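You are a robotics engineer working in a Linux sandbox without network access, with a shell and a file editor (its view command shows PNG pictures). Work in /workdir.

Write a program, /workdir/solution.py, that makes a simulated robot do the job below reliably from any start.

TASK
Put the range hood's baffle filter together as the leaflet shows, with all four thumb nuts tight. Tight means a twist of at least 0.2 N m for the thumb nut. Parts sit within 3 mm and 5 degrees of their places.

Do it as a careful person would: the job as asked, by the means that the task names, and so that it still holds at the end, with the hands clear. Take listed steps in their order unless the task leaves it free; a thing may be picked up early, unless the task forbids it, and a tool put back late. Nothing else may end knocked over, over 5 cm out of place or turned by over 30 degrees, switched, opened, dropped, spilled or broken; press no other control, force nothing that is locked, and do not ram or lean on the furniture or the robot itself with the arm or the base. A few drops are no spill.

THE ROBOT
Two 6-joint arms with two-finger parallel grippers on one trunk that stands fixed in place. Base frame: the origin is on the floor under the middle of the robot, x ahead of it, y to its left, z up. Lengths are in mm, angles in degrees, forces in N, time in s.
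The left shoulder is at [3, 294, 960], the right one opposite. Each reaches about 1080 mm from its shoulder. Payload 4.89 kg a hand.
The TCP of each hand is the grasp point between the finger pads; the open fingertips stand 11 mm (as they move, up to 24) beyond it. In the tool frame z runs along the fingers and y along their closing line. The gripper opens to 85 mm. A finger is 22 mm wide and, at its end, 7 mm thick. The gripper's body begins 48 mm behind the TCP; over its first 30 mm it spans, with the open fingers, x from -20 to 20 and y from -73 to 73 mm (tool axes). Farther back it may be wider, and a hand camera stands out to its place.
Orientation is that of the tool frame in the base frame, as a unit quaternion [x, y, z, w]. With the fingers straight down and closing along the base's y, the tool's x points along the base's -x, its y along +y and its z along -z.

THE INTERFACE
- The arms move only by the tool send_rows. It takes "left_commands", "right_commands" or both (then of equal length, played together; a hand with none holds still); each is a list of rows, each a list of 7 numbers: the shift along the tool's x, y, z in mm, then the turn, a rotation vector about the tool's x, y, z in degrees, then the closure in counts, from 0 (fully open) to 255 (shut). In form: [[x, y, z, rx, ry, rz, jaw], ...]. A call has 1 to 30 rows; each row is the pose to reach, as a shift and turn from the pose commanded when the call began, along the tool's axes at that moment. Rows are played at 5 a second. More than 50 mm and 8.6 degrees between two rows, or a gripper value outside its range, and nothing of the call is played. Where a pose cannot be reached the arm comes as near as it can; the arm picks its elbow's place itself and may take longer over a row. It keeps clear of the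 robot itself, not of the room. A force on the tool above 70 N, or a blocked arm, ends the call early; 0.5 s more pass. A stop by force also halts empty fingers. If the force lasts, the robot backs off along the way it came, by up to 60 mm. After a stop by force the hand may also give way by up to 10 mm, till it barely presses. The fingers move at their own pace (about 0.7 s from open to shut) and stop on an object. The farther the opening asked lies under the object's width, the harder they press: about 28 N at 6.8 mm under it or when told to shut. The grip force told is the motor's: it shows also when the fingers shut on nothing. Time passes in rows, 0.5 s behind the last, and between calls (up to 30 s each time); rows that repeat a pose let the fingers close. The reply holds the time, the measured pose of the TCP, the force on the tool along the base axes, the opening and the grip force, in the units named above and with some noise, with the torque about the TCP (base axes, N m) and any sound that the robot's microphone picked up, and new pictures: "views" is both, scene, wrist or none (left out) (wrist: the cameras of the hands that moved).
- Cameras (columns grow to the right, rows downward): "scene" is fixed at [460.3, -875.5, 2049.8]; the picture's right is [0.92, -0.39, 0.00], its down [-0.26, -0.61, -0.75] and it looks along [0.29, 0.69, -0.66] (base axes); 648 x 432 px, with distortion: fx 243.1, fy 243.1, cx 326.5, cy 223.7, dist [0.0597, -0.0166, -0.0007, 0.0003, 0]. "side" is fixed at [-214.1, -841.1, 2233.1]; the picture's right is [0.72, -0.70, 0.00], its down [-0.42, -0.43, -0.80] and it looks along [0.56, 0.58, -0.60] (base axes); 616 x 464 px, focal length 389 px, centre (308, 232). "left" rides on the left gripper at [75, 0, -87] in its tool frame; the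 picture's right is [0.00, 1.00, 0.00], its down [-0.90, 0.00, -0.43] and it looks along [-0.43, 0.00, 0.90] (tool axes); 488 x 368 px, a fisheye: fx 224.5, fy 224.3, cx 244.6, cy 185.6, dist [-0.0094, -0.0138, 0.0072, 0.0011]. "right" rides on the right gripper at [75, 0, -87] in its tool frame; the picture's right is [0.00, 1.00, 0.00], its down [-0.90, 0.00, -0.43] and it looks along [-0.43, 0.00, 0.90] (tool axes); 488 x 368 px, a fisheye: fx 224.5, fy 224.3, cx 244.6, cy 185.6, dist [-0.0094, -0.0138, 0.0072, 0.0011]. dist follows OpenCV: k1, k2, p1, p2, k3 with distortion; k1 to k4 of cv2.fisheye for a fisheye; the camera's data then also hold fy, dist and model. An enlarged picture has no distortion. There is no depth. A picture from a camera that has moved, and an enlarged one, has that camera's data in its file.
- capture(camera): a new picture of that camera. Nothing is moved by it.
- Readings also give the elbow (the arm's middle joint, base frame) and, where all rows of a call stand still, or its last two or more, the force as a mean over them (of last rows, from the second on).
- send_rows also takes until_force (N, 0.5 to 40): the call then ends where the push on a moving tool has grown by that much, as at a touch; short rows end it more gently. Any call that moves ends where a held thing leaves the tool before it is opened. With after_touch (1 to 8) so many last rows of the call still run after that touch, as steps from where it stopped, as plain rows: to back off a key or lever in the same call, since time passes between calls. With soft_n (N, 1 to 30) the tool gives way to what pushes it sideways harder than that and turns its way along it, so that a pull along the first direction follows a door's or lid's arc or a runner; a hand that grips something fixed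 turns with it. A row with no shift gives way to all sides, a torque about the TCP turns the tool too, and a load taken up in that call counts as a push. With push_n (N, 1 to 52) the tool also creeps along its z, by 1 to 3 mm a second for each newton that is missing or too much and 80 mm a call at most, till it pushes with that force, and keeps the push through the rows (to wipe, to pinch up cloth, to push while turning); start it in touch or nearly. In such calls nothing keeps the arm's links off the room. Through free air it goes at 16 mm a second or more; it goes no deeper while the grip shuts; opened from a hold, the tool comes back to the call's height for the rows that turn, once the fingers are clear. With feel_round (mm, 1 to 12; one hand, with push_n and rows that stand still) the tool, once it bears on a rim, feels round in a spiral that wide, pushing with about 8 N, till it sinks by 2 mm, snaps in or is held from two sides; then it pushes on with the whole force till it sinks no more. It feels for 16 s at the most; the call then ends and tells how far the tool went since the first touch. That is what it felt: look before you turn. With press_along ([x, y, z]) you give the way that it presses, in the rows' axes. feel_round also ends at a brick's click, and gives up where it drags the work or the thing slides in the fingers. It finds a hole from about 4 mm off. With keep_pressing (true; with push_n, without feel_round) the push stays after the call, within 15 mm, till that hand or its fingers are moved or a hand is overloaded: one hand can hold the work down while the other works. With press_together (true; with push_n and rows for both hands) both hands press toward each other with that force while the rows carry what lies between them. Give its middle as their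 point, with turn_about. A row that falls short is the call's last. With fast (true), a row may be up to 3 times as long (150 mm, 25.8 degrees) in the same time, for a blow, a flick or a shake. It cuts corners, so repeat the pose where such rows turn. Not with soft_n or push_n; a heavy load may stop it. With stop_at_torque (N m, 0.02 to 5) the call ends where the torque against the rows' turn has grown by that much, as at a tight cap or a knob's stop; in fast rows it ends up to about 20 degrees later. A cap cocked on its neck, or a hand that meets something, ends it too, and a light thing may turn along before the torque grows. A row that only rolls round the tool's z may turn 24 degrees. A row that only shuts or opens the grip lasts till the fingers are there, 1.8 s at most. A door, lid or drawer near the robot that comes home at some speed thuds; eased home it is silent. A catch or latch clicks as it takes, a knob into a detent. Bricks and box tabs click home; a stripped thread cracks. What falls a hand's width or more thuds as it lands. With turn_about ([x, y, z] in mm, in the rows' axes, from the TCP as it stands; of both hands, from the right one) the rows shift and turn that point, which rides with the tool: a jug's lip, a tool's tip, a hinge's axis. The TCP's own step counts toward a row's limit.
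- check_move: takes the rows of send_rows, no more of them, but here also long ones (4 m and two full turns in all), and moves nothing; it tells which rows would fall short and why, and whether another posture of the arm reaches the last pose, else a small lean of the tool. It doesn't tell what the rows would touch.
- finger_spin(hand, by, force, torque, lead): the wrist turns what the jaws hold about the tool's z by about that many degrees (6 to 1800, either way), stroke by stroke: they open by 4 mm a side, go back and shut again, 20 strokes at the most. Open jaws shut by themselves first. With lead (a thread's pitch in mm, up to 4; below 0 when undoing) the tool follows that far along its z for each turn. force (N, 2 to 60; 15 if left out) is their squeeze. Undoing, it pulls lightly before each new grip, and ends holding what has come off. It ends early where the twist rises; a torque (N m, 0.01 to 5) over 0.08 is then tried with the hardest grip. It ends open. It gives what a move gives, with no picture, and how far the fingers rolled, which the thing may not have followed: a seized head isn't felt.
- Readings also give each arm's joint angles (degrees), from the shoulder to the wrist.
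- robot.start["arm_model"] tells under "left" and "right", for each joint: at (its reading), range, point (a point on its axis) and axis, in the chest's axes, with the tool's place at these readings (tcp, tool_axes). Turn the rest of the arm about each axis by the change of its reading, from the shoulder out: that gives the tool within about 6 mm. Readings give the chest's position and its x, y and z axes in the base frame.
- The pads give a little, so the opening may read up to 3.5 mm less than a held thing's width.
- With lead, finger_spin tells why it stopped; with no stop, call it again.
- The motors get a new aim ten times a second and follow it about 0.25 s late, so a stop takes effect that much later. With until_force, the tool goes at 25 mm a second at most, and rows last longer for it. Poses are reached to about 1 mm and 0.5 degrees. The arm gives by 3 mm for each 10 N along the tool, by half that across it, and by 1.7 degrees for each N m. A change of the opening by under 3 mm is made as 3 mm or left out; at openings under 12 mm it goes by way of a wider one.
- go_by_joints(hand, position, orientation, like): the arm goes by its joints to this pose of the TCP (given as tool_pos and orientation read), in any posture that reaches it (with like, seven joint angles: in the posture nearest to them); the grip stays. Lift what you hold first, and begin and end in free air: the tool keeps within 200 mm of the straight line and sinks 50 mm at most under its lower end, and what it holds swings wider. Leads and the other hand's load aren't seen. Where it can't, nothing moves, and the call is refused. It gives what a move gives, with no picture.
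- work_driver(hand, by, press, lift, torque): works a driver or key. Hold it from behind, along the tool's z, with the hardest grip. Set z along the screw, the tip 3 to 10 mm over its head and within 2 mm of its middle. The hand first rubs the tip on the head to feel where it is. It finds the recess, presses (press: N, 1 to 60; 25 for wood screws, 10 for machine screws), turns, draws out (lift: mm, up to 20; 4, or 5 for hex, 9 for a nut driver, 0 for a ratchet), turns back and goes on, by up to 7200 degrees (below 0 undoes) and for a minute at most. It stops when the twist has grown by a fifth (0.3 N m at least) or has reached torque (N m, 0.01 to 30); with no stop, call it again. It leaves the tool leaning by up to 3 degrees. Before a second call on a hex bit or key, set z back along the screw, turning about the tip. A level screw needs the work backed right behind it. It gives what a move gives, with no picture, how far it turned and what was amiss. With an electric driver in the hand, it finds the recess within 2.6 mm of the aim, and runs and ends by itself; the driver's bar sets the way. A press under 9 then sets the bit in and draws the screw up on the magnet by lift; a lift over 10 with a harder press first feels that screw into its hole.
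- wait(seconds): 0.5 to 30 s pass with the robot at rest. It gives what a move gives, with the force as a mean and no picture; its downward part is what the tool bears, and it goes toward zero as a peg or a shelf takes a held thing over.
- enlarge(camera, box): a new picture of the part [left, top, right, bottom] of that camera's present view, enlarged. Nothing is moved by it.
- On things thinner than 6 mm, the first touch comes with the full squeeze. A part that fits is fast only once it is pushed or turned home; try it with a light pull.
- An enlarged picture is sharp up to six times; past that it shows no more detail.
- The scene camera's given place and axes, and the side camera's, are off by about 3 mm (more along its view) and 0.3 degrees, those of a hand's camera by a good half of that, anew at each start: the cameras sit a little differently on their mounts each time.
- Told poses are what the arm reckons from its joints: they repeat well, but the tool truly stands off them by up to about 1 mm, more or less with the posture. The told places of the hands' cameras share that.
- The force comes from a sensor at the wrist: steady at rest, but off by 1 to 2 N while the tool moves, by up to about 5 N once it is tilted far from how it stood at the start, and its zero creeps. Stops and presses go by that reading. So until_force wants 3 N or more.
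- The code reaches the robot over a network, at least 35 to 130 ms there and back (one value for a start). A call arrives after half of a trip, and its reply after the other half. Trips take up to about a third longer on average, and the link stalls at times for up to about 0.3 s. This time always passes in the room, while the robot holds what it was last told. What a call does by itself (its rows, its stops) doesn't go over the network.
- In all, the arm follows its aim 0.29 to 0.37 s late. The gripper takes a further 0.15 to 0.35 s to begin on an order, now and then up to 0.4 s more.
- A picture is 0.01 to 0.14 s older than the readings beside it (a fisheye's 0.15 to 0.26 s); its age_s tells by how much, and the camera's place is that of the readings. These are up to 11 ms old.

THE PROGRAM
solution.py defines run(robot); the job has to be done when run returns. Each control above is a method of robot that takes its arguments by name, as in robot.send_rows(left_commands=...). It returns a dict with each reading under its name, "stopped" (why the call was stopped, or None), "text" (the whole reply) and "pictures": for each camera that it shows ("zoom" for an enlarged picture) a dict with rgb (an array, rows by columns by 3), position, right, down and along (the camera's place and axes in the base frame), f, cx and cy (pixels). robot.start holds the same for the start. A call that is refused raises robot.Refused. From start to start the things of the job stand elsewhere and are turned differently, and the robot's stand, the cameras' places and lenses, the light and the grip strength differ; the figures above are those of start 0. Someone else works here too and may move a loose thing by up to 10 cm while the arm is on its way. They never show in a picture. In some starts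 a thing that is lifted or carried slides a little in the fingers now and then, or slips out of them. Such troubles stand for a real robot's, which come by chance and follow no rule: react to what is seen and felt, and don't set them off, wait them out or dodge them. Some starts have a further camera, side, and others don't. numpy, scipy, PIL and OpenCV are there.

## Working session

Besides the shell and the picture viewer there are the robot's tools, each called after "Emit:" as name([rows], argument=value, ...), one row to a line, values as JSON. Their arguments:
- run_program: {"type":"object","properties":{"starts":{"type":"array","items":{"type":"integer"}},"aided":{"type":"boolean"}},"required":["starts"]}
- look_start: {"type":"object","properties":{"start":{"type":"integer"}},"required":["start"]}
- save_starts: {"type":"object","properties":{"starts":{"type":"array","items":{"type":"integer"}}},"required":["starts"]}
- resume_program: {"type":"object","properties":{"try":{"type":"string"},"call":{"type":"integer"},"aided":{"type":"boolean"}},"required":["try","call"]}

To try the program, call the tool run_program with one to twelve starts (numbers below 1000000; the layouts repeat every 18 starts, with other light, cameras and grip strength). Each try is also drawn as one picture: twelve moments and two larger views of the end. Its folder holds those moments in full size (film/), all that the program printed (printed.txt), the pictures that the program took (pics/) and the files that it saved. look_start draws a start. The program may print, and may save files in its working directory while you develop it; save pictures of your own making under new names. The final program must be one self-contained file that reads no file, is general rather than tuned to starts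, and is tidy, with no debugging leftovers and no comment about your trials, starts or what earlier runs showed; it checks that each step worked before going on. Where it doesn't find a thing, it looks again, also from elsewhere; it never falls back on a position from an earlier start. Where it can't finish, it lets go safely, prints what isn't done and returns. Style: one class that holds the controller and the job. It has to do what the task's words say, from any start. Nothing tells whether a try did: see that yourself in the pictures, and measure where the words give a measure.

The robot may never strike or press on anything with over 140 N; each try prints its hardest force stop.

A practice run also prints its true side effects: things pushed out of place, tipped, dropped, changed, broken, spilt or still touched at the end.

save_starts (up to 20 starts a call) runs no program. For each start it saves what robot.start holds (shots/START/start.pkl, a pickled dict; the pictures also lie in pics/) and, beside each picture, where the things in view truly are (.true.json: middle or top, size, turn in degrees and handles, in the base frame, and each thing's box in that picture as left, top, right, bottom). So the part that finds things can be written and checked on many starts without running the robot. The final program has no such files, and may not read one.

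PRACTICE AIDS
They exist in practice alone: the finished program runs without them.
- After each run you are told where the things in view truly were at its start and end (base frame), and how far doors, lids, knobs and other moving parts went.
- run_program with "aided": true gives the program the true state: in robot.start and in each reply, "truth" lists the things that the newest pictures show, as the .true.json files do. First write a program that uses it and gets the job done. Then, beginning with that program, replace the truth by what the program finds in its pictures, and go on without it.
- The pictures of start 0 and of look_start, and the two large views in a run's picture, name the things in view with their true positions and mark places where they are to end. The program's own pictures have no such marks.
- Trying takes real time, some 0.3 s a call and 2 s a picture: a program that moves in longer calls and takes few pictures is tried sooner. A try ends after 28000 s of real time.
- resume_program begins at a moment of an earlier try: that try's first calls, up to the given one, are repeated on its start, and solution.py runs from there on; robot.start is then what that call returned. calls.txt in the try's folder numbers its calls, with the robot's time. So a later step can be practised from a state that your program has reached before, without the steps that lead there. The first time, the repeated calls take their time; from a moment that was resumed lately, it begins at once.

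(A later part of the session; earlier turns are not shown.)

```bash
cd /workdir && cut -c1-220 runs/037_start60/log.txt | tail -150
```

```text
 view 100
 seen cover 0.99 0.65 0.61 [ 716.31 -385.2 740.8 -0.02 -0.03 4.94]
 seen cover 0.99 0.71 0.73 [ 720.99 -325.6 740.96 0.01 -0.01 -1.26]
 seen bar 0.97 0.63 0.52 [ 621.74 -135.96 740.26 0.06 0. -87.54]
 seen bar 0.96 0.54 0.59 [ 735.15 -149.19 738.56 0. 0.04 -85.87]
 seen nut 0.92 0.74 0.73 [ 604.85 -354.32 739.4 -0. -0.01 0.03]
 seen nut 0.91 0.66 0.63 [ 628.74 -527.7 739.13 -0. -0. 0.04]
 seen nut 0.9 0.64 0.49 [ 699.76 -448.59 738.93 -0. 0. 0.06]
 seen nut 0.81 0.66 0.45 [ 820.09 -446.37 738.86 -0. -0. 0.06]
 seen cover 0.75 0.67 0.57 [ 886.75 -324.94 741.97 -0. 0.01 2.23]
 seen cover 0.71 0.6 0.46 [ 941.58 -400.06 740.47 0.01 -0.04 -16.19]
 move right [ 640. -600. 980. -0. 0. 0.] miss [ 0. -0.1 -0.9 -0. 0. -0.11] F [0.8, -0.1, 0.0] T [0.04, 0.11, -0.01] w 85.3 0.1 None 969.9 
 view 101
 seen cover 1.0 0.7 0.65 [ 715.06 -386.17 741.92 0.02 -0.01 5.09]
 seen cover 0.99 0.64 0.61 [ 720.21 -326.54 741.22 0.01 0.01 -0.97]
 seen nut 0.91 0.64 0.63 [ 627.83 -527.26 739.39 0. -0.01 0.03]
 seen nut 0.88 0.72 0.66 [ 604.7 -353.55 738.6 0. -0. 0.08]
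 seen nut 0.87 0.68 0.54 [ 699.47 -447.18 738.25 -0. 0. 0.09]
 seen nut 0.4 0.38 0.31 [ 778.01 -674.47 739.12 0. 0. 0.06]
 seen nut 0.38 0.29 0.08 [ 654.52 -977.47 740.16 0. 0. 0.01]
 move right [ 850. -300. 960. -0. 12. 0.] miss [-0.31 0.2 -0.04 0.14 -0.06 0.22] F [0.7, -0.2, 1.0] T [0.02, 0.12, -0.01] w 85.3 0.1 None 976.6 
 view 102
 seen cover 0.99 0.69 0.71 [ 889.03 -325.2 740.33 -0.02 -0.03 1.98]
 seen cover 0.99 0.63 0.59 [ 941.37 -400.67 741.04 -0.01 -0.06 -16.38]
 seen bar 0.97 0.67 0.65 [ 734.75 -150.03 739.54 -0.01 0. -86.03]
 seen nut 0.94 0.66 0.6 [ 819.1 -446.14 739.27 -0. -0. 0.03]
 seen trough 0.79 0.56 0.67 [813.49 49.34 740.88 0.03 0.01 0.83]
 seen nut 0.77 0.68 0.55 [ 699.99 -447.71 739.7 0. -0. 0.01]
 move right [865. -37. 910. -95. 0. 0.] miss [-0.12 0.06 0.34 0.01 0.16 -0.06] F [0.5, 0.1, 0.8] T [0.0, 0.06, 0.0] w 85.3 0.0 None 985.2 
 view 103
 move right [858.1 -53.5 910. 10. 0. 0. ] miss [-0.54 -0.61 0.34 -0.02 0.23 0.13] F [0.8, 0.1, 0.3] T [0.02, 0.12, -0.01] w 85.3 0.0 None 990.8 
 view 104
 move right [877.8 -70. 910. 90. 0. 0. ] miss [ 0.38 -0.45 -0.16 -0.08 0.08 -0. ] F [0.4, 0.1, 0.8] T [0.0, 0.05, -0.01] w 85.3 0.0 None 995.5 
 view 105
 frame 0.66 [-0.13 -0.22 -0.24 -0.04 -0.1 0.01]
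 seen trough 0.99 0.5 0.53 [814.47 50.95 740.66 0.01 -0. -0.51]
 seen cover 0.98 0.64 0.65 [ 890.12 -324.37 741.31 -0.02 -0. 1.92]
 seen bar 0.98 0.63 0.72 [ 734.89 -150.37 739.43 0.04 -0. -85.85]
 seen cover 0.9 0.61 0.62 [ 941.64 -398.45 742.58 -0. -0.01 -16.51]
 fallen [766.42 -51.47 741.47 6.17 -0.02 90.41] [0.17, 0.17, 0.14] trough 0.17
TRUTH [1017.0, 149.0, 747.0] 83.0 0 err 99
NOTE t0 e99 None
 move right [864.7 -76.8 970. 100. 0. 0. ] miss [ 0.18 -0.3 0.04 0.24 0.1 0.18] F [0.5, 0.0, 0.8] T [0.01, 0.05, -0.01] w 85.3 0.1 None 1018.0 
 view 106
 move right [854.1 -51.7 970. -0. 0. 0. ] miss [ 0.13 -0.2 0.14 0.11 -0.23 -0. ] F [0.6, -0.4, 0.3] T [0.09, 0.08, -0.01] w 85.3 0.1 None 1023.5 
 view 107
 move right [848.9 -43. 970. -85. 0. 0. ] miss [ 0.19 0.48 0.04 -0.01 0.16 -0.27] F [0.4, -0.4, 1.0] T [0.06, 0.04, 0.0] w 85.3 0.1 None 1028.3 
 view 108
 frame 0.65 [-0.01 0.04 -0.47 -0.01 -0.04 -0. ]
 seen cover 1.0 0.66 0.69 [ 722.88 -324.91 740.26 -0.06 -0.01 -1.62]
 seen trough 1.0 0.5 0.59 [816.46 51.98 735.57 0.01 0. -0.09]
 seen cover 0.99 0.66 0.64 [ 890.17 -324.51 741.11 -0.02 0. 1.93]
 seen bar 0.98 0.61 0.69 [ 734.85 -150.53 738.97 -0.02 -0.03 -85.63]
 seen cover 0.97 0.64 0.62 [ 942.1 -398.11 742.71 -0.01 -0.01 -16.33]
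 seen cover 0.81 0.57 0.7 [ 717.62 -380.7 742.77 -0.06 -0.01 4.45]
 seen nut 0.74 0.59 0.65 [ 820.16 -446.66 739.22 0. 0. 0.04]
 seen nut 0.45 0.53 0.52 [ 701.1 -447.52 739.82 0. 0. 0.01]
 fallen [765.7 -51.16 742.26 9.02 0.19 91.82] [0.19, 0.16, 0.15] trough 0.19
TRUTH [1017.0, 149.0, 747.0] 83.0 0 err 99
NOTE t0 e99 None
 move right [ 780. -480. 1000. -0. 5. 0.] miss [ 0.04 0. -0.71 0.11 0.19 -0.12] F [0.4, -0.1, 1.0] T [0.02, 0.07, 0.01] w 85.3 0.1 None 1062.8 
 view 109
 seen cover 0.99 0.68 0.7 [ 721.44 -326.18 740.38 0.01 0. -1.27]
 seen cover 0.99 0.66 0.66 [ 716.91 -385.49 740.03 -0. 0. 5.05]
 seen cover 0.99 0.69 0.62 [ 940.24 -401.71 742.59 -0.01 -0.02 -16.25]
 seen nut 0.9 0.77 0.79 [ 699.5 -448.56 740.23 0. -0. -0.02]
 seen nut 0.9 0.65 0.55 [ 629.01 -527.31 740.74 -0. 0. -0.05]
 seen cover 0.85 0.68 0.5 [ 888.04 -326.1 741.57 -0. -0. 2.05]
 seen nut 0.84 0.65 0.43 [ 819.03 -446.27 738.85 -0. -0. 0.06]
 seen bar 0.74 0.69 0.67 [ 734.56 -149.03 738.4 0.05 -0.02 -85.99]
 seen nut 0.54 0.67 0.6 [ 605.15 -354.33 738.87 -0. -0. 0.03]
 seen nut 0.47 0.26 0.0 [ 787.4 -674.42 739.61 -0. -0. 0. ]
 seen nut 0.41 0.38 0.32 [ 878.59 -667.2 739.52 0. 0. 0.03]
 move right [ 900. -480. 960. -0. 15. 0.] miss [-0.22 0.3 -0.04 -0.01 0.07 -0.11] F [1.2, -0.4, 1.2] T [0.05, 0.19, 0.01] w 85.3 0.0 None 1068.2 
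 view 110
 frame outline 0.63 0.21 [1045.65 -751.2 737.38 -0. 0.05 0.34]
 seen cover 0.99 0.69 0.65 [ 941.33 -401.51 741.29 -0. -0. -16.35]
 seen cover 0.99 0.69 0.66 [ 888.92 -325.6 740.59 0. -0.01 2.11]
 seen nut 0.95 0.73 0.77 [ 818.71 -446.23 740.3 0.01 -0. -0.01]
 seen nut 0.56 0.3 0.06 [ 788.47 -673.06 739.69 -0. -0. -0.02]
 seen nut 0.53 0.28 0.18 [ 882.48 -666.42 738.8 0.01 0. 0.07]
 move right [ 780. -180. 1000. -0. 5. 0.] miss [ 0.01 0. 0.1 0.12 -0.16 0.22] F [0.6, -0.3, 0.9] T [0.06, 0.09, 0.0] w 85.3 0.1 None 1074.7 
 view 111
 seen cover 0.99 0.73 0.71 [ 722.46 -325.79 739.75 -0.01 -0. -1.48]
 seen cover 0.99 0.67 0.66 [ 717.61 -385.32 739.6 -0.03 -0. 4.74]
 seen trough 0.99 0.56 0.53 [816.09 52.51 737.63 0.04 0.03 0.29]
 seen bar 0.99 0.62 0.74 [ 622.77 -135.63 739.44 0.04 0. -87.62]
 seen bar 0.98 0.7 0.75 [ 735.08 -150.38 739.66 0.04 -0.01 -85.94]
 seen cover 0.92 0.69 0.66 [ 889.06 -324.65 741.9 0. -0.03 2.01]
 seen cover 0.84 0.65 0.63 [ 940.7 -399.8 742.29 -0. -0.02 -16.39]
 seen nut 0.83 0.7 0.68 [ 700.3 -447.97 739.64 -0. -0. -0.01]
 seen nut 0.81 0.67 0.6 [ 819.91 -447.15 738.97 -0. -0. 0.05]
 seen nut 0.79 0.65 0.65 [ 629.63 -526.49 739.74 0. -0. 0.01]
 seen trough 0.77 0.62 0.56 [1015.06 146.85 742.03 0.05 0.01 -7.55]
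 seen nut 0.71 0.69 0.64 [ 605.92 -354.71 738.85 0. -0. 0.08]
 move right [730. 100. 980. 10. 8. 0.] miss [-0.32 0.26 -0.46 0.01 -0.06 -0.01] F [1.0, -0.1, 0.9] T [0.01, 0.15, 0.0] w 85.3 0.1 None 1081.7 
 view 112
 seen trough 1.0 0.47 0.56 [813.45 51.92 743.21 -0.03 0.01 0.03]
 seen bar 0.96 0.6 0.44 [ 735.67 -150.78 739.1 0.05 0.03 -85.89]
 seen bar 0.81 0.67 0.69 [ 623.34 -135.79 739.53 -0.02 0. -87.25]
 seen trough 0.77 0.55 0.56 [1012.64 148.22 744.35 0.01 -0.05 -7.58]
 move right [850. 120. 910. 20. 22. 0.] miss [-0.32 -0.32 0.02 -0.08 -0.02 0.07] F [0.8, -0.1, 1.4] T [-0.01, 0.17, 0.02] w 85.3 0.0 None 1088.2 
 view 113
 seen trough 0.82 0.41 0.46 [1015.36 148.91 742.13 -0.01 -0.04 -8.64]
 seen trough 0.76 0.6 0.6 [816.45 51.44 738.69 -0.05 -0. -0.18]
 move right [640. 120. 980. -0. 0. 0.] miss [-0.2 -0.4 -0.6 -0.11 0. 0.23] F [1.3, -0.1, 0.7] T [0.04, 0.17, 0.0] w 85.3 0.0 None 1093.1 
 view 114
 frame outline 0.52 0.17 [737.3 416.09 737.42 0.04 0.02 -94.03]
 seen trough 0.99 0.47 0.54 [813.07 52.01 742.19 -0.02 -0. -0.84]
 seen bar 0.98 0.7 0.71 [ 623.53 -136.71 738.85 0.04 0.04 -87.42]
 seen bar 0.96 0.53 0.42 [ 737.01 -151.83 737.82 0.01 -0.01 -85.84]
 move right [ 640. -100. 980. -0. 0. 0.] miss [ 0. -0.1 0.1 -0.11 0. 0.23] F [0.2, 0.1, 0.8] T [0.01, 0.02, 0.0] w 85.3 0.0 None 1098.8 
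 view 115
 seen cover 1.0 0.7 0.67 [ 721.8 -324.46 741.68 -0.01 -0.01 -1.35]
 seen bar 0.99 0.67 0.71 [ 622.53 -135.56 739.69 0.06 0.01 -87.51]
 seen cover 0.98 0.63 0.63 [ 717.2 -384.07 741.07 -0.02 -0. 4.79]
 seen bar 0.97 0.55 0.74 [ 735.63 -150.08 738.85 0. -0.01 -85.83]
 seen nut 0.85 0.7 0.63 [ 605.88 -355.42 738.36 0. -0. 0.08]
 seen nut 0.73 0.63 0.62 [ 700.8 -449.27 738.74 0. 0. 0.05]
 seen nut 0.62 0.58 0.52 [ 820.9 -447.31 738.86 0. 0. 0.05]
 move right [ 640. -350. 980. -0. 0. 0.] miss [-1.1 -0.2 -0.7 -0.11 0. 0.23] F [0.5, 0.3, 0.9] T [-0.03, 0.06, 0.01] w 85.3 0.1 None 1105.2 
 view 116
 seen cover 1.0 0.7 0.69 [ 720.52 -325.98 741.9 0.01 -0.02 -1.23]
 seen cover 0.99 0.65 0.62 [ 716.3 -385.42 740.8 -0.02 -0.03 4.98]
 seen bar 0.98 0.63 0.48 [ 622.03 -135.93 739.43 0.06 -0. -87.57]
 seen bar 0.96 0.54 0.63 [ 735.22 -149.41 738.38 0. 0.04 -85.9 ]
 seen nut 0.93 0.74 0.75 [ 604.85 -354.6 739.6 -0. -0.01 0.02]
 seen nut 0.92 0.64 0.49 [ 699.73 -448.75 738.93 -0. -0. 0.06]
 seen nut 0.9 0.68 0.62 [ 628.67 -527.94 738.94 -0. -0. 0.05]
 seen nut 0.82 0.67 0.55 [ 820.13 -446.61 738.67 -0. -0. 0.07]
 seen cover 0.76 0.67 0.61 [ 887.59 -325.3 741.08 0. 0. 2.21]
 seen cover 0.72 0.61 0.6 [ 939.97 -400.35 742.12 0.01 -0.06 -16.28]
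 move right [ 640. -600. 980. -0. 0. 0.] miss [-1.6 0. -0.5 -0.11 0. -0.34] F [0.2, -0.3, 0.6] T [0.07, 0.02, 0.0] w 85.3 0.0 None 1112.0 
 view 117
 seen cover 1.0 0.71 0.64 [ 714.97 -386.41 741.91 0.02 -0.01 5.08]
 seen cover 0.99 0.64 0.64 [ 720.1 -326.78 741.34 0.02 0.01 -1.05]
 seen nut 0.92 0.65 0.61 [ 627.83 -527.56 739.29 0. -0. 0.04]
 seen nut 0.88 0.68 0.52 [ 699.26 -447.65 738.44 -0. 0. 0.08]
 seen nut 0.86 0.72 0.66 [ 604.43 -353.53 738.39 -0. -0. 0.09]
 seen nut 0.38 0.36 0.25 [ 777.98 -674.98 739.24 0. 0. 0.05]
 move right [ 850. -300. 960. -0. 12. 0.] miss [-0.45 0.7 0.3 0. 0.29 0. ] F [0.2, 0.0, 0.9] T [0.0, 0.04, -0.01] w 85.3 0.2 None 1118.8 
 view 118
 seen cover 0.99 0.68 0.71 [ 889.24 -325.44 740.59 -0.03 -0.03 1.94]
 seen cover 0.99 0.62 0.59 [ 941.42 -400.94 741.19 -0.01 -0.06 -16.45]
 seen bar 0.97 0.68 0.7 [ 735.09 -150.17 739.5 -0. -0. -86.08]
 seen nut 0.93 0.63 0.62 [ 819.27 -446.59 739. -0. -0. 0.03]
 seen trough 0.8 0.56 0.59 [814.3 47.53 741.98 0.04 0.01 1.07]
 seen nut 0.76 0.66 0.49 [ 700.06 -448.12 739.41 0. -0. 0.04]
 move right [ 850.2 -299.8 959.9 -0. 11.9 0. ] miss [-0.24 0.39 0.09 0. 0.21 0. ] F [0.1, -0.2, 0.7] T [0.04, 0.01, 0.0] w 85.3 0.1 None 1123.4 
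 move right [ 520. -480. 1030. -0. 0. 0.] miss [ 0.2 0. 0.8 -0. -0.46 -0.34] F [0.8, 0.1, 0.9] T [0.0, 0.1, -0.01] w 85.3 0.1 None 1126.7 
```

```bash
cd /workdir && cat job.py
```

```text
# ---------------------------------------------------------------- the job

USUAL_TABLE = 740.0
CARRY = 64.0  # a carried part's underside, over the table
HOVER = 125.0  # the TCP over the table, for a close look
SQUEEZE = 8.0  # how far under a part's width the jaws are told to go
TIP_CLEARANCE = {"trough": 6.0, "cover": 6.0, "bar": 1.8, "nut": 3.5,  # the fingertips over the held part's underside
                 "channel on edge": 22.0, "bar on edge": 9.0, "upturned nut": 2.0}
ENTRY = {"trough": 40.0, "cover": 40.0, "bar": 55.0, "nut": 54.0}  # a part's underside over the table while it is lined up
TOUCH_SPOTS = {"trough": (-34, 24), "cover": (-34, 24), "bar": (-80, 80), "nut": (-4,)}  # along a seated part
NUDGES = ((0, 0), (0, 0), (0.9, 0), (-0.9, 0), (0, 1), (0, -1))  # the shifts with which a part is tried, one after another
THREAD_START = 6.0  # a nut meets the thread that far over its seat
SEATED_TWIST, TIGHT_TWISTS = 0.12, (0.42, 0.36, 0.30, 0.25)  # N m; the lesser twists are for a grip that slips before the first
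PARKED = {"left": downward(450, 350, 1050), "right": downward(520, -480, 1030)}
LOOKOUTS = [downward(780, -480, 1000, 0, 5), downward(900, -480, 960, 0, 15), downward(780, -180, 1000, 0, 5),
            downward(730, 100, 980, 10, 8), downward(850, 120, 910, 20, 22)]
MORE_LOOKOUTS = [downward(640, y, 980) for y in (120, -100, -350, -600)] + [downward(850, -300, 960, 0, 12)]
# The rounds of looking for a fallen part: how far round its likely place, and the hand's headings for three pictures.
SEARCHES = [(110, (95, 0, -95)), (110, (-80, 20, 100)), (170, (90, -10, -100)), (110, (-95, 10, 90)), (170, (100, 0, -85))] * 2
CLUTTER_HEIGHT = 150.0
SURE = 0.75  # the outline score from which a find counts as one of the filter's parts
FRAME_DRAG_RADIUS = 115.0  # how far from its middle the frame rubs on the table; this sets where a pull turns it
DETOUR = 60.0  # the cost of first bringing a part nearer


class Unfinished(Exception):
    """The job cannot go on."""


def width_of(kind):
    return SHAPES[kind]["size"][1]


def grip_on(kind, offset=0.0, pitch=0.0):
    """A tool pose that holds a part across its width, in the part's frame: offset mm from its middle, toward the camera."""
    lean = np.sin(np.radians(pitch))
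    tips = downward(11 * lean - offset, 0, TIP_CLEARANCE[kind] + 9 * abs(lean), 0, pitch)
    return moved(tips, (0, 0, -fingertip(width_of(kind)), 0, 0, 0))


def like_turns(kind):
    """The turns about its upright after which a part looks the same."""
    return range(0, 360, 15 if kind == "nut" else 180)


def seating_grips(kind):
    """The (offset, pitch) with which a part can be put on its seat; the plainest comes first."""
    if kind == "nut":
        return [(0, 0)]
    if kind == "bar":
        return [(46, 0)]
    return list(itertools.product((0, 22), (0, 6, 12)))


def plain_grip(kind):
    return grip_on(kind, *seating_grips(kind)[0])


def laying(kind, shape, grip):
    """The tool poses that lay down a part held in this shape, in its frame as it then lies.

    A part on edge is leant over until it falls flat. One that is upside down is stood on its far end, just
    past upright, and let down on its other face; meanwhile it pivots between the fingers.
    """
    length, width, height = SHAPES[shape]["size"]
    if shape in (kind, "upturned nut"):
        return [grip]
    if height > width:
        return [pose((0, height / 2, 0), rotation([42, 0, 0])) @ pose((0, width / 2, 0)) @ grip]
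    pads = apply(grip, (4, 0, fingertip(width) - 5))
    return [pose((-length / 2, 0, 0), rotation([0, turn, 0])) @ pose(pads - (length / 2, 0, height), rotation([0, -pivot, 0]))
            @ pose(-pads) @ grip for turn, pivot in np.linspace((103, 0), (174, 108), 13)]


def quarter_turns():
    """Two pairs of tool poses, before and after a quarter turn each: they take an upturned nut onto its rim, and then upright."""
    def holding(height, pitch, along, depth):
        return moved(downward(0, 0, height, 0, pitch), (along, 0, depth - fingertip(width_of("nut")), 0, 0, 0))

    return [(holding(5.1, -48, 6, 1.5), holding(13.4, 42, 6, 1.5)), (holding(13.4, -48, -2, 3.5), holding(9.9, 42, -2, 3.5))]


def seats_with(frame, seat, grip, stretch=0.987):
    """Whether the right hand reaches a seat of the frame with this grip."""
    return reaches("right", raised(frame @ seat, CARRY - seat[2, 3]) @ grip, stretch)


class FilterAssembly:
    """Finds the baffle filter's parts with the hand cameras and puts them together, step by step.

    The right hand does the work. The left only slides a part nearer that the right cannot reach.
    """

    def __init__(self, robot):
        self.robot = robot
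        self.reply = robot.start
        self.aim = {hand: self.tool(hand) for hand in ARM_BASE}
        self.opening = {hand: WIDE_OPEN for hand in ARM_BASE}
        self.mount = {hand: np.eye(4) for hand in ARM_BASE}
        self.table = USUAL_TABLE
        self.frame = None
        self.loose = []
        self.seated = []
        self.carried = None
        self.failed_grips = []
        self.bare = np.zeros(MAP_CELLS, np.uint8)
        self.work_area = None

    # ------------------------------------------------------------ moving

    def tool(self, hand="right"):
        return pose(self.reply[f"{hand}_tool_pos"], Rotation.from_quat(self.reply[f"{hand}_orientation"]).as_matrix())

    def width(self, hand="right"):
        return self.reply[f"{hand}_gripper_width"]

    def move(self, *targets, hand="right", opening=None, pace=40.0, hold=0, **options):
        """Take the tool along straight lines through the targets, pace mm a row. Tells whether it got there unhindered."""
        if opening is not None:
            self.opening[hand] = float(np.clip(opening, 0, WIDE_OPEN))
        stances = [stance_of(self.aim[hand])]
        for target in targets:
            change = stance_of(target) - stances[-1]
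            count = int(np.ceil(max(np.linalg.norm(change[:3]) / pace, np.linalg.norm(change[3:]) / 6)))
            stances += list(stances[-1] + change * np.linspace(0, 1, count + 1)[1:, None])
        path = [downward(*stance) for stance in stances[1:] + stances[-1:] * max(hold, len(stances) == 1)]
        pieces = np.array_split(path, int(np.ceil(len(path) / 30)))
        for piece in pieces:
            rows = [[*map(float, step_between(self.aim[hand], where)), jaw_counts(self.opening[hand])] for where in piece]
            shown = {} if piece is pieces[-1] else {"views": "none"}
            self.reply = self.robot.send_rows(**{f"{hand}_commands": rows, **options, **shown})
            miss = step_between(piece[-1], self.tool(hand))
            log('  move', hand, stance_of(piece[-1]).round(1), 'miss', miss.round(2), 'F', self.reply[hand + '_contact_force'], 'T', self.reply[hand + '_torque'], 'w', self.width(hand), self.reply[hand + '_gripper_force'], self.reply['stopped'], self.reply['clock'], sounds(self.reply))  #DEV
            if self.reply["stopped"] or np.linalg.norm(miss[:3]) > 8 or np.linalg.norm(miss[3:]) > 3:
                self.aim[hand] = self.tool(hand)
                return False
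            loaded = np.linalg.norm(self.reply[f"{hand}_contact_force"]) > 3.5
            self.aim[hand] = moved(piece[-1], (1 if "push_n" in options else 0 if loaded else 0.3) * miss)
        return True

    def set_jaws(self, opening, **options):
        self.move(opening=opening, hold=3, **options)

    def roll(self, angle, pace, opening, **options):
        """Set the jaws, then roll the right tool about its own axis, pace degrees a row; clockwise from above is positive."""
        angles = np.linspace(0, angle, int(np.ceil(abs(angle) / pace)) + 1)
        self.reply = self.robot.send_rows(right_commands=[[0, 0, 0, 0, 0, float(turn), jaw_counts(opening)] for turn in angles], **options)
        self.aim["right"], self.opening["right"] = self.tool(), opening
        log('  roll', round(angle), options, stance_of(self.aim['right']).round(1), self.reply['right_contact_force'], self.reply['right_torque'], self.width(), self.reply['stopped'], self.reply['clock'], sounds(self.reply))  #DEV

    def rise(self, height, hand="right", **options):
        """Go straight up until the TCP is that high over the table, drawing in where the arm's reach asks for it."""
        above = raised(self.aim[hand], max(0.0, self.table + height - self.aim[hand][2, 3]))
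        return self.move(drawn_in(hand, above), hand=hand, **options)

    def travel(self, target, hand="right", **options):
        """Park the other hand, and go to the target. Tells whether the tool got there."""
        other = "left" if hand == "right" else "right"
        if apart(self.aim[other], PARKED[other]) > 20:
            self.move(*self.way(other, PARKED[other]), hand=other)
        return self.move(*self.way(hand, target), hand=hand, **options)

    def way(self, hand, target):
        """A way at the greater of both heights; a long one keeps to the near side of the frame's middle, clear of the leaflet."""
        start, end = stance_of(self.aim[hand]), stance_of(target)
        start[2] = end[2] = max(start[2], end[2])
        limit = self.frame[0, 3] if self.frame is not None and apart(self.aim[hand], target) > 150 else np.inf
        near = [np.r_[min(stance[0], limit), stance[1:]] for stance in (start, end)]
        across = np.linspace(*near, 2 + int(np.abs(end - start)[3:].max() / 24))
        return [drawn_in(hand, downward(*stance)) for stance in (start, *across, end)] + [target]

    def lower(self, *targets, hand="right", pace=5.0, force=6.0):
        """Go through the targets, but no farther than a touch. Tells how far over the last the tool ended."""
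        self.move(*targets, hand=hand, pace=pace, until_force=force)
        return self.tool(hand)[2, 3] - targets[-1][2, 3]

    def feel(self, point):
        """Touch down with shut fingers. Tells how far over the point they met something; they go 10 mm under it at the most."""
        tool = pressing_on(point, yaw_of(self.frame), 12)
        above = drawn_in("right", raised(tool, self.table + CARRY - point[2]))
        self.travel(above, opening=0, hold=3 if self.width() > 5 else 0)
        excess = self.lower(raised(tool, 8)) + 8
        if excess < 10:
            excess = self.lower(raised(tool, -10), pace=1.0, force=5) - 10
        log('feel', round(excess, 2))  #DEV
        self.move(above)
        return excess

    # ------------------------------------------------------------ looking

    def view(self, hand="right"):
        """The picture of the last reply, or a new one."""
        if hand not in (self.reply.get("pictures") or {}) or self.reply["stopped"]:
            self.move(hand=hand, hold=2, views="wrist")
        view = make_view(self.reply["pictures"][hand], self.tool(hand), self.width(hand), self.mount[hand])
        keep_view(self, view, self.reply["pictures"][hand])  #DEV
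        return view

    def look_from(self, where, hand="right", opening=WIDE_OPEN, **options):
        self.travel(drawn_in(hand, where), hand, opening=opening, hold=2, views="wrist", **options)
        return self.view(hand)

    def fitted(self, frame):
        """The seated parts, as pairs of kind and pose, with the frame there."""
        return [(kind, frame @ seat) for kind, seat in self.seated]

    def solids(self, without=None):
        """The frame and all parts, as pairs of kind and pose."""
        loose = [(part["kind"], part["pose"]) for part in self.loose if part is not without]
        return [("frame", self.frame), *self.fitted(self.frame), *loose]

    def on_table(self, where):
        """The pose laid flat on the table, with the one of a part's two like ends ahead that points away from the robot."""
        return level(*where[:2, 3], self.table, wrapped(yaw_of(where), 180))

    def follow_frame(self, view, held=(), reach=5.0):
        """Refine the frame's pose. Tells whether the frame is still about where it was.

        Past a held part the frame's heading shows less well, so it is kept unless the frame has clearly moved.
        """
        solids = [*self.fitted(self.frame), *held]
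        found = fit_lying(view, "frame", self.frame, reach, solids)
        if held and np.all(np.abs(step_between(self.frame, found["pose"])[[0, 1, 5]]) < (2, 2, 0.8)):
            log('  frame free', round(found['quality'], 2), step_between(self.frame, found['pose']).round(2))  #DEV
            found = fit(view, "frame", self.frame, (1.5, 1.5, 0, 0, 0, 0), (2, 2, 0.3, 0.03, 0.03, 0.02), solids)
        log('  frame', round(found['quality'], 2), step_between(self.frame, found['pose']).round(2), fits=[found])  #DEV
        if found["quality"] > 0.4:
            self.frame = self.on_table(found["pose"])
        return found["quality"] > 0.4

    def take_stock(self, view):
        """Bring the frame's place, the list of loose parts and the map of the table up to date with a picture."""
        flat = top_view(view, self.table + 12)
        outlines = sorted(find_outlines(flat) + find_discs(flat), reverse=True)
        for score, _, x, y, yaw in [outline for outline in outlines if outline[1] == "frame"][:1]:
            guess = level(x, y, self.table, yaw)
            if self.frame is None or apart(guess, self.frame) > 12 or abs(wrapped(yaw - yaw_of(self.frame), 180)) > 5:
                found = fit_lying(view, "frame", guess, 8, self.fitted(guess), sink=2)
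                log('  frame outline', round(score, 2), round(found['quality'], 2), show(found['pose']), fits=[found])  #DEV
                if found["quality"] > 0.4 and score > 0.6:
                    self.frame = self.on_table(found["pose"])
        taken = [] if self.frame is None else [footprint("frame", self.frame)]
        self.loose = [part for part in self.loose if not shows_wood(flat, part["kind"], part["pose"])]
        for outline in outlines:
            part = None if outline[1] == "frame" else self.identify(view, outline, taken)
            if part:
                taken.append(footprint(part["kind"], part["pose"]))
                rivals = [old for old in self.loose if overlap(footprint(old["kind"], old["pose"]), taken[-1]) > 0.3]
                if all(part["score"] > old["score"] - 0.12 for old in rivals):
                    self.forget(*rivals)
                    self.loose.append(part)
        self.forget(*(part for part in self.loose if self.on_frame(part["kind"], part["pose"])))
        self.map_table(view)

    def on_frame(self, kind, where):
        return self.frame is not None and overlap(footprint(kind, where), footprint("frame", self.frame)) > 0.3

    def known(self, *kinds):
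        return [part for part in self.loose if part["kind"] in kinds and part["score"] > SURE]

    def remember(self, kind, where):
        self.loose.append({"kind": kind, "pose": self.on_table(where), "score": SURE + 0.05, "view": None})
        return self.loose[-1]

    def forget(self, *parts):
        self.loose = [part for part in self.loose if not any(part is gone for gone in parts)]
< truncated lines 267-588 >
..., 0, 60 + radius)) for turn in turns]
            self.follow_frame(views[1], reach=8)
            self.take_stock(views[1])
            hints = [part["pose"] for part in strays() if part["score"] > SURE]
            self.forget(*strays())
            shape, fallen = find_fallen(views, kind, where[:3, 3], radius, self.table + self.height_maps()[1], self.solids())
            if fallen is None:
                if not hints and radius > SEARCHES[0][0]:
                    self.survey(LOOKOUTS + MORE_LOOKOUTS, until=lambda: any(part["score"] > SURE for part in strays()))
                    hints = [part["pose"] for part in strays() if part["score"] > SURE]
                where = min(hints, key=lambda hint: apart(hint, landing), default=landing)
                continue
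            found = "cover" if shape == "cover" and any(shows_holes(view, fallen) for view in views) else kind
            flat = fallen[2, 3] < self.table + 3
            if shape != found or not flat or self.on_frame(found, fallen):
                where = self.retrieve(found, shape, self.on_table(fallen) if flat else fallen)
                continue
            sound.append(self.remember(found, fallen))
            if len(self.known(kind)) >= wanted:
                return
            where = landing
        raise Unfinished(f"a {kind} that slipped from the fingers was not got back")

    def ways_to_retrieve(self, kind, shape, where):
        """Grips on a part in this shape and pose. Held by its end, one that is upside down can be turned over."""
        inverted = shape != kind and shape in POSTURES
        grips = [(grip_on(shape, offset, pitch), shape if inverted else kind, DETOUR * inverted + 0.15 * abs(offset) + 0.3 * pitch)
                 for offset, pitch in itertools.product((0,) if kind == "nut" else (0, 22, -22, 44, -44), (0, 10, 20, 30))]
        if inverted:
            grips.append((raised(grip_on(shape, 58, 36), -3), kind, 0))
        for turn, room, (grip, laid_as, cost) in itertools.product(like_turns(kind), (5, 10, 18), grips):
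            tool = where @ level(0, 0, 0, turn) @ grip
            if reaches("right", tool):
                yield {"action": "lift nearer", "hand": "right", "kind": laid_as, "shape": shape, "part": {"pose": self.on_table(where)},
                       "tool": tool, "grip": grip, "opening": width_of(shape) + room, "cost": cost - 0.5 * room}

    def retrieve(self, kind, shape, where):
        """Take a part from where it lies, however tilted, and lay it on the table. Gives the place to look for it next."""
        maps = self.height_maps()
        plan = min(self.ways_to_retrieve(kind, shape, where), default=None,
                   key=lambda plan: plan["cost"] + self.hindrance(maps, plan["tool"], plan["opening"]))
        if plan is None:
            return where
        log('retrieve', plan['kind'], shape, stance_of(plan['tool']).round(1), stance_of(plan['grip']).round(1), plan['opening'], round(self.hindrance(maps, plan["tool"], plan["opening"]), 1))  #DEV
        before = moved(plan["tool"], (0, 0, -30, 0, 0, 0))
        self.travel(drawn_in("right", raised(before, 35)), opening=plan["opening"])
        if self.lower(before, plan["tool"], pace=3) < 6:
            self.set_jaws(width_of(shape) - SQUEEZE)
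            if self.holds(shape) and self.rise(HOVER, pace=5, until_force=12):
                self.carried = plan
                spot = self.lay_down(plan)
                if spot is not None and shape == "upturned nut":
                    self.turn_nut_over(spot)
                return self.held_at(plan) if spot is None else spot
            self.set_jaws(plan["opening"])
        log('NOTE', 'noretrieve')  #DEV
        self.failed_grips.append(plan["tool"])
        self.rise(HOVER, pace=10)
        return where

    def turn_nut_over(self, spot):
        """Give the nut that lies there two quarter turns, as far as the fingers get hold of it."""
        for grips in quarter_turns():
            before, after = (spot @ grip for grip in grips)
            if self.travel(raised(before, 25), opening=width_of("nut") + 10) and self.lower(before, pace=3) < 3:
                self.set_jaws(width_of("nut") - SQUEEZE)
                if self.holds("nut") and self.move(raised(before, 25), raised(after, 25), pace=10):
                    self.lower(raised(after, -4), pace=1.5, force=4)
                self.set_jaws(width_of("nut") + 10)
            self.move(raised(self.aim["right"], 25), pace=10)
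        self.rise(HOVER)

    # ------------------------------------------------------------ seating parts

    def line_up(self, plan, seat, height):
        """Bring the held part over its seat, that high over the table, and measure the frame from there."""
        target = raised(self.frame @ seat, height - seat[2, 3]) @ plan["grip"]
        if not (self.travel(drawn_in("right", target), pace=30, hold=2, views="wrist") and self.holds(plan["kind"])):
            return False
        view = self.view()
        log('  lined', 'believed', self.held_at(plan)[:3].round(4).tolist())  #DEV
        return self.follow_frame(view, [(plan["kind"], self.held_at(plan))])

    def enter_channel(self, plan, seat):
        """Put a trough's or cover's near end in first, draw it to the rail, and let the far end down.

        Beside a neighbour it is let go a little high, where the fingers' ribs still clear that. Tells whether it went in.
        """
        kind, grip = plan["kind"], plan["grip"]
        end = SHAPES[kind]["size"][0] / 2

        def with_near_end(shift, height, tilt):
            return self.frame @ seat @ pose((shift - end, 0, height - seat[2, 3]), rotation([0, -tilt, 0])) @ pose((end, 0, 0)) @ grip

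        ribs = apply(grip, [(x, 0, fingertip(self.width()) - RIB_SETBACK) for x in (-7, 7)])
        beside = any(other == kind and apart(at, seat) < 50 for other, at in self.seated)
        gap = max(SHAPES[kind]["size"][2] - ribs[:, 2].min(), 0) if beside else -1.5
        self.move(with_near_end(4, RIM + 8, 8), pace=5)
        short = self.lower(with_near_end(4, RIM - 5, 8), pace=2)
        log('tilted', round(short, 2))  #DEV
        if short > 2.5:
            return False
        self.move(with_near_end(-0.8, RIM - 5, 8), pace=1.5)
        short = self.lower(with_near_end(-0.8, RIM - 5, 0), with_near_end(-0.3, seat[2, 3] + gap, 0), pace=1.5) + gap
        log('insert', kind, 'gap', round(gap, 2), 'short', round(short, 2))  #DEV
        return short < max(gap, 0) + 2.5

    def enter_on_studs(self, plan, seat):
        """Lower a bar over its studs, or a nut to the thread and start it there. Tells whether it went on."""
        kind, home = plan["kind"], self.frame @ seat @ plan["grip"]
        self.move(raised(home, ENTRY[kind] - seat[2, 3]), hold=1)
        short = self.lower(raised(home, -4), pace=1.5) - 4
        if kind == "nut" and THREAD_START + 1.2 < short < THREAD_START + 7:
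            log('NOTE', 'round', round(short, 1))  #DEV
            self.move(hold=3, push_n=6, feel_round=3)
            short = self.tool()[2, 3] - home[2, 3]
        log('insert', kind, 'gap', 0, 'short', round(short, 2), step_between(home, self.tool()).round(2))  #DEV
        return short < 2.5 if kind == "bar" else short < THREAD_START + 2 and self.start_thread(plan)

    def start_thread(self, plan):
        """Give the held nut half a turn under a light push. Tells whether it then holds against a light pull."""
        axis = self.held_at(plan)[:3, 3]
        self.move(*(swung(self.aim["right"], axis, -angle) for angle in range(29, 175, 29)), push_n=5)
        height = self.tool()[2, 3]
        self.move(raised(self.aim["right"], 7), pace=0.6, until_force=4)
        return self.tool()[2, 3] < height + 3

    def twist(self, start, angle, pace, torque):
        """From this tool pose grip the nut, turn it on, let go and roll back. Tells whether the twist reached that torque."""
        self.move(start)
        self.roll(angle, pace, 0, stop_at_torque=torque)
        reached = "torque" in (self.reply["stopped"] or "") and self.holds("nut")
        self.roll(yaw_of(self.aim["right"]) - yaw_of(start), 24, width_of("nut") + 10)
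        return reached

    def screw_down(self, nut):
        """Turn a started nut down to its seat and tighten it. Gives the twist that was felt; 0 if it did not get tight."""
        start = raised(nut, 1.5) @ grip_on("nut")
        self.set_jaws(width_of("nut") + 10)
        self.travel(start, pace=10)
        for _ in range(16):
            if self.twist(start, 192, 16, SEATED_TWIST):
                for torque in TIGHT_TWISTS:
                    if self.twist(start, 58, 2, torque):
                        return torque
        return 0

    def heights(self, kind, where):
        """How far over that place the part is felt, at each of its spots."""
        return np.array([self.feel(apply(where, (along, 0, TOP[kind]))) for along in TOUCH_SPOTS[kind]])

    def finish_nut(self, place, seat):
        """Tighten the nut that has been started at this place. Tells whether it is tight on its seat; if not, it has come off."""
        nut = level(*place[:2], self.table + seat[2, 3], yaw_of(self.frame @ seat))
        for _ in range(3):
            torque = self.screw_down(nut)
            self.move(raised(self.aim["right"], 32), pace=10)
            excess = self.heights("nut", nut)[0]
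            if excess < -3:
                return False
            if torque and excess < 2.2:
                print(f"A thumb nut is on its seat, tightened to {torque} N m.")
                return True
            self.find_frame()
            nut = self.frame @ seat
        raise Unfinished("a nut would not turn tight")

    def insert(self, plan, seat, nudge):
        """Put the held part on its seat and let go. Tells whether it is then felt to sit there; if not, it is loose again."""
        kind = plan["kind"]
        enter = self.enter_channel if kind in ("trough", "cover") else self.enter_on_studs
        entered = self.line_up(plan, seat, CARRY) and self.line_up(plan, seat, ENTRY[kind]) and enter(plan, seat @ level(*nudge, 0))
        where, held = self.held_at(plan), self.holds(kind)
        if held and not entered:
            self.rise(CARRY + 25 + plan["grip"][2, 3], pace=10)
            self.put_down(plan)
            return False
        self.carried = None
        if apart(where, self.frame @ seat) < 10:
            if kind == "nut":
                if held and self.finish_nut(where[:3, 3], seat):
                    return True
            else:
                self.set_jaws(width_of(kind) + 4)
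                self.move(raised(self.aim["right"], 32), pace=10)
                if np.all(np.abs(self.heights(kind, self.frame @ seat)) < 2.2):
                    return True
        self.recover(plan, where)
        return False

    def pull_frame(self, kind):
        """Pull the frame by its near bar, no farther than the hand needs to reach all seats of this kind."""
        way = (ARM_BASE["right"] - self.frame[:3, 3]) * (1, 1, 0)
        goals = []
        for distance, swing in itertools.product(range(10, 120, 2), np.linspace(-0.2, 0.5, 8)):
            turn = min(distance * swing, 18)
            goal = pose(way / np.linalg.norm(way) * distance) @ self.frame @ level(0, 0, 0, turn)
            if all(seats_with(goal, seat, plain_grip(kind), 0.975) for other, seat in STEPS if other == kind):
                bumps = sum(overlap(footprint("frame", goal, 20), footprint(part["kind"], part["pose"])) for part in self.loose)
                goals.append((distance + 1.5 * abs(turn) + 40 * bumps, distance, turn, goal))
        bars = [seat for other, seat in self.seated if other == "bar"]
        if not goals or not bars:
            raise Unfinished("the frame is out of reach")
        _, distance, turn, goal = min(goals, key=lambda entry: entry[0])
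        lever = FRAME_DRAG_RADIUS ** 2 * np.radians(turn) / distance
        handle = bars[0] @ grip_on("bar", -min((0, 46, 92), key=lambda between_pins: abs(between_pins - lever)))
        log('pull', distance, turn, show(goal))  #DEV
        self.travel(raised(self.frame @ handle, 40), opening=width_of("bar") + 6)
        if self.lower(self.frame @ handle, pace=3) < 2.5:
            self.set_jaws(width_of("bar") - SQUEEZE)
            if self.move(goal @ handle, pace=3, until_force=25):
                self.frame = goal
            self.set_jaws(width_of("bar") + 6)
        self.move(raised(self.aim["right"], 40), pace=10)

    def bring_within_reach(self, kind, seat):
        for _ in range(4):
            if any(seats_with(self.frame, seat, grip_on(kind, *how), 0.984) for how in seating_grips(kind)):
                return
            self.pull_frame(kind)
            self.find_frame()
        raise Unfinished("the frame could not be brought within reach")

    # ------------------------------------------------------------ the steps

    def fit_part(self, kind, seat):
        """Get one part of this kind onto the seat."""
        nudges = itertools.cycle(NUDGES)
        for _ in range(20):
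            self.bring_within_reach(kind, seat)
            plan = self.close_in(self.plan_next(kind, seat), seat)
            if plan is None:
                continue
            if plan["action"] == "slide nearer":
                self.slide_nearer(plan)
            elif not self.pick(plan):
                continue
            elif plan["action"] == "lift nearer":
                self.put_down(plan)
            elif self.insert(plan, seat, next(nudges)):
                return
            else:
                log('TROUBLE')  #DEV
                self.find_frame()
        raise Unfinished(f"a {kind} could not be seated")

    def assemble(self):
        self.prepare()
        for kind, seat in STEPS:
            checkpoint(self)  #DEV
            self.fit_part(kind, seat)
            self.seated.append((kind, seat))
            self.find_frame()
        checkpoint(self)  #DEV

    def withdraw(self):
        """Lay down what is still held, and take the hands clear."""
        if self.carried and self.holds(self.carried["shape"]):
            self.rise(CARRY + 25 + self.carried["grip"][2, 3], pace=10)
            self.put_down(self.carried)
        self.set_jaws(self.width() + 4)
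        self.travel(PARKED["right"])

    def run(self):
        for stage in (self.assemble, self.withdraw):
            try:
                stage()
            except (Unfinished, self.robot.Refused) as trouble:
                print(f"Stopped: {trouble}")
        missing = collections.Counter(kind for kind, _ in STEPS[len(self.seated):])
        if missing:
            print("Not done:", ", ".join(f"{count} x {kind}" for kind, count in missing.items()), "still to be fitted.")
        else:
            print("The filter is put together, and all four nuts are tight.")


def run(robot):
    FilterAssembly(robot).run()
```

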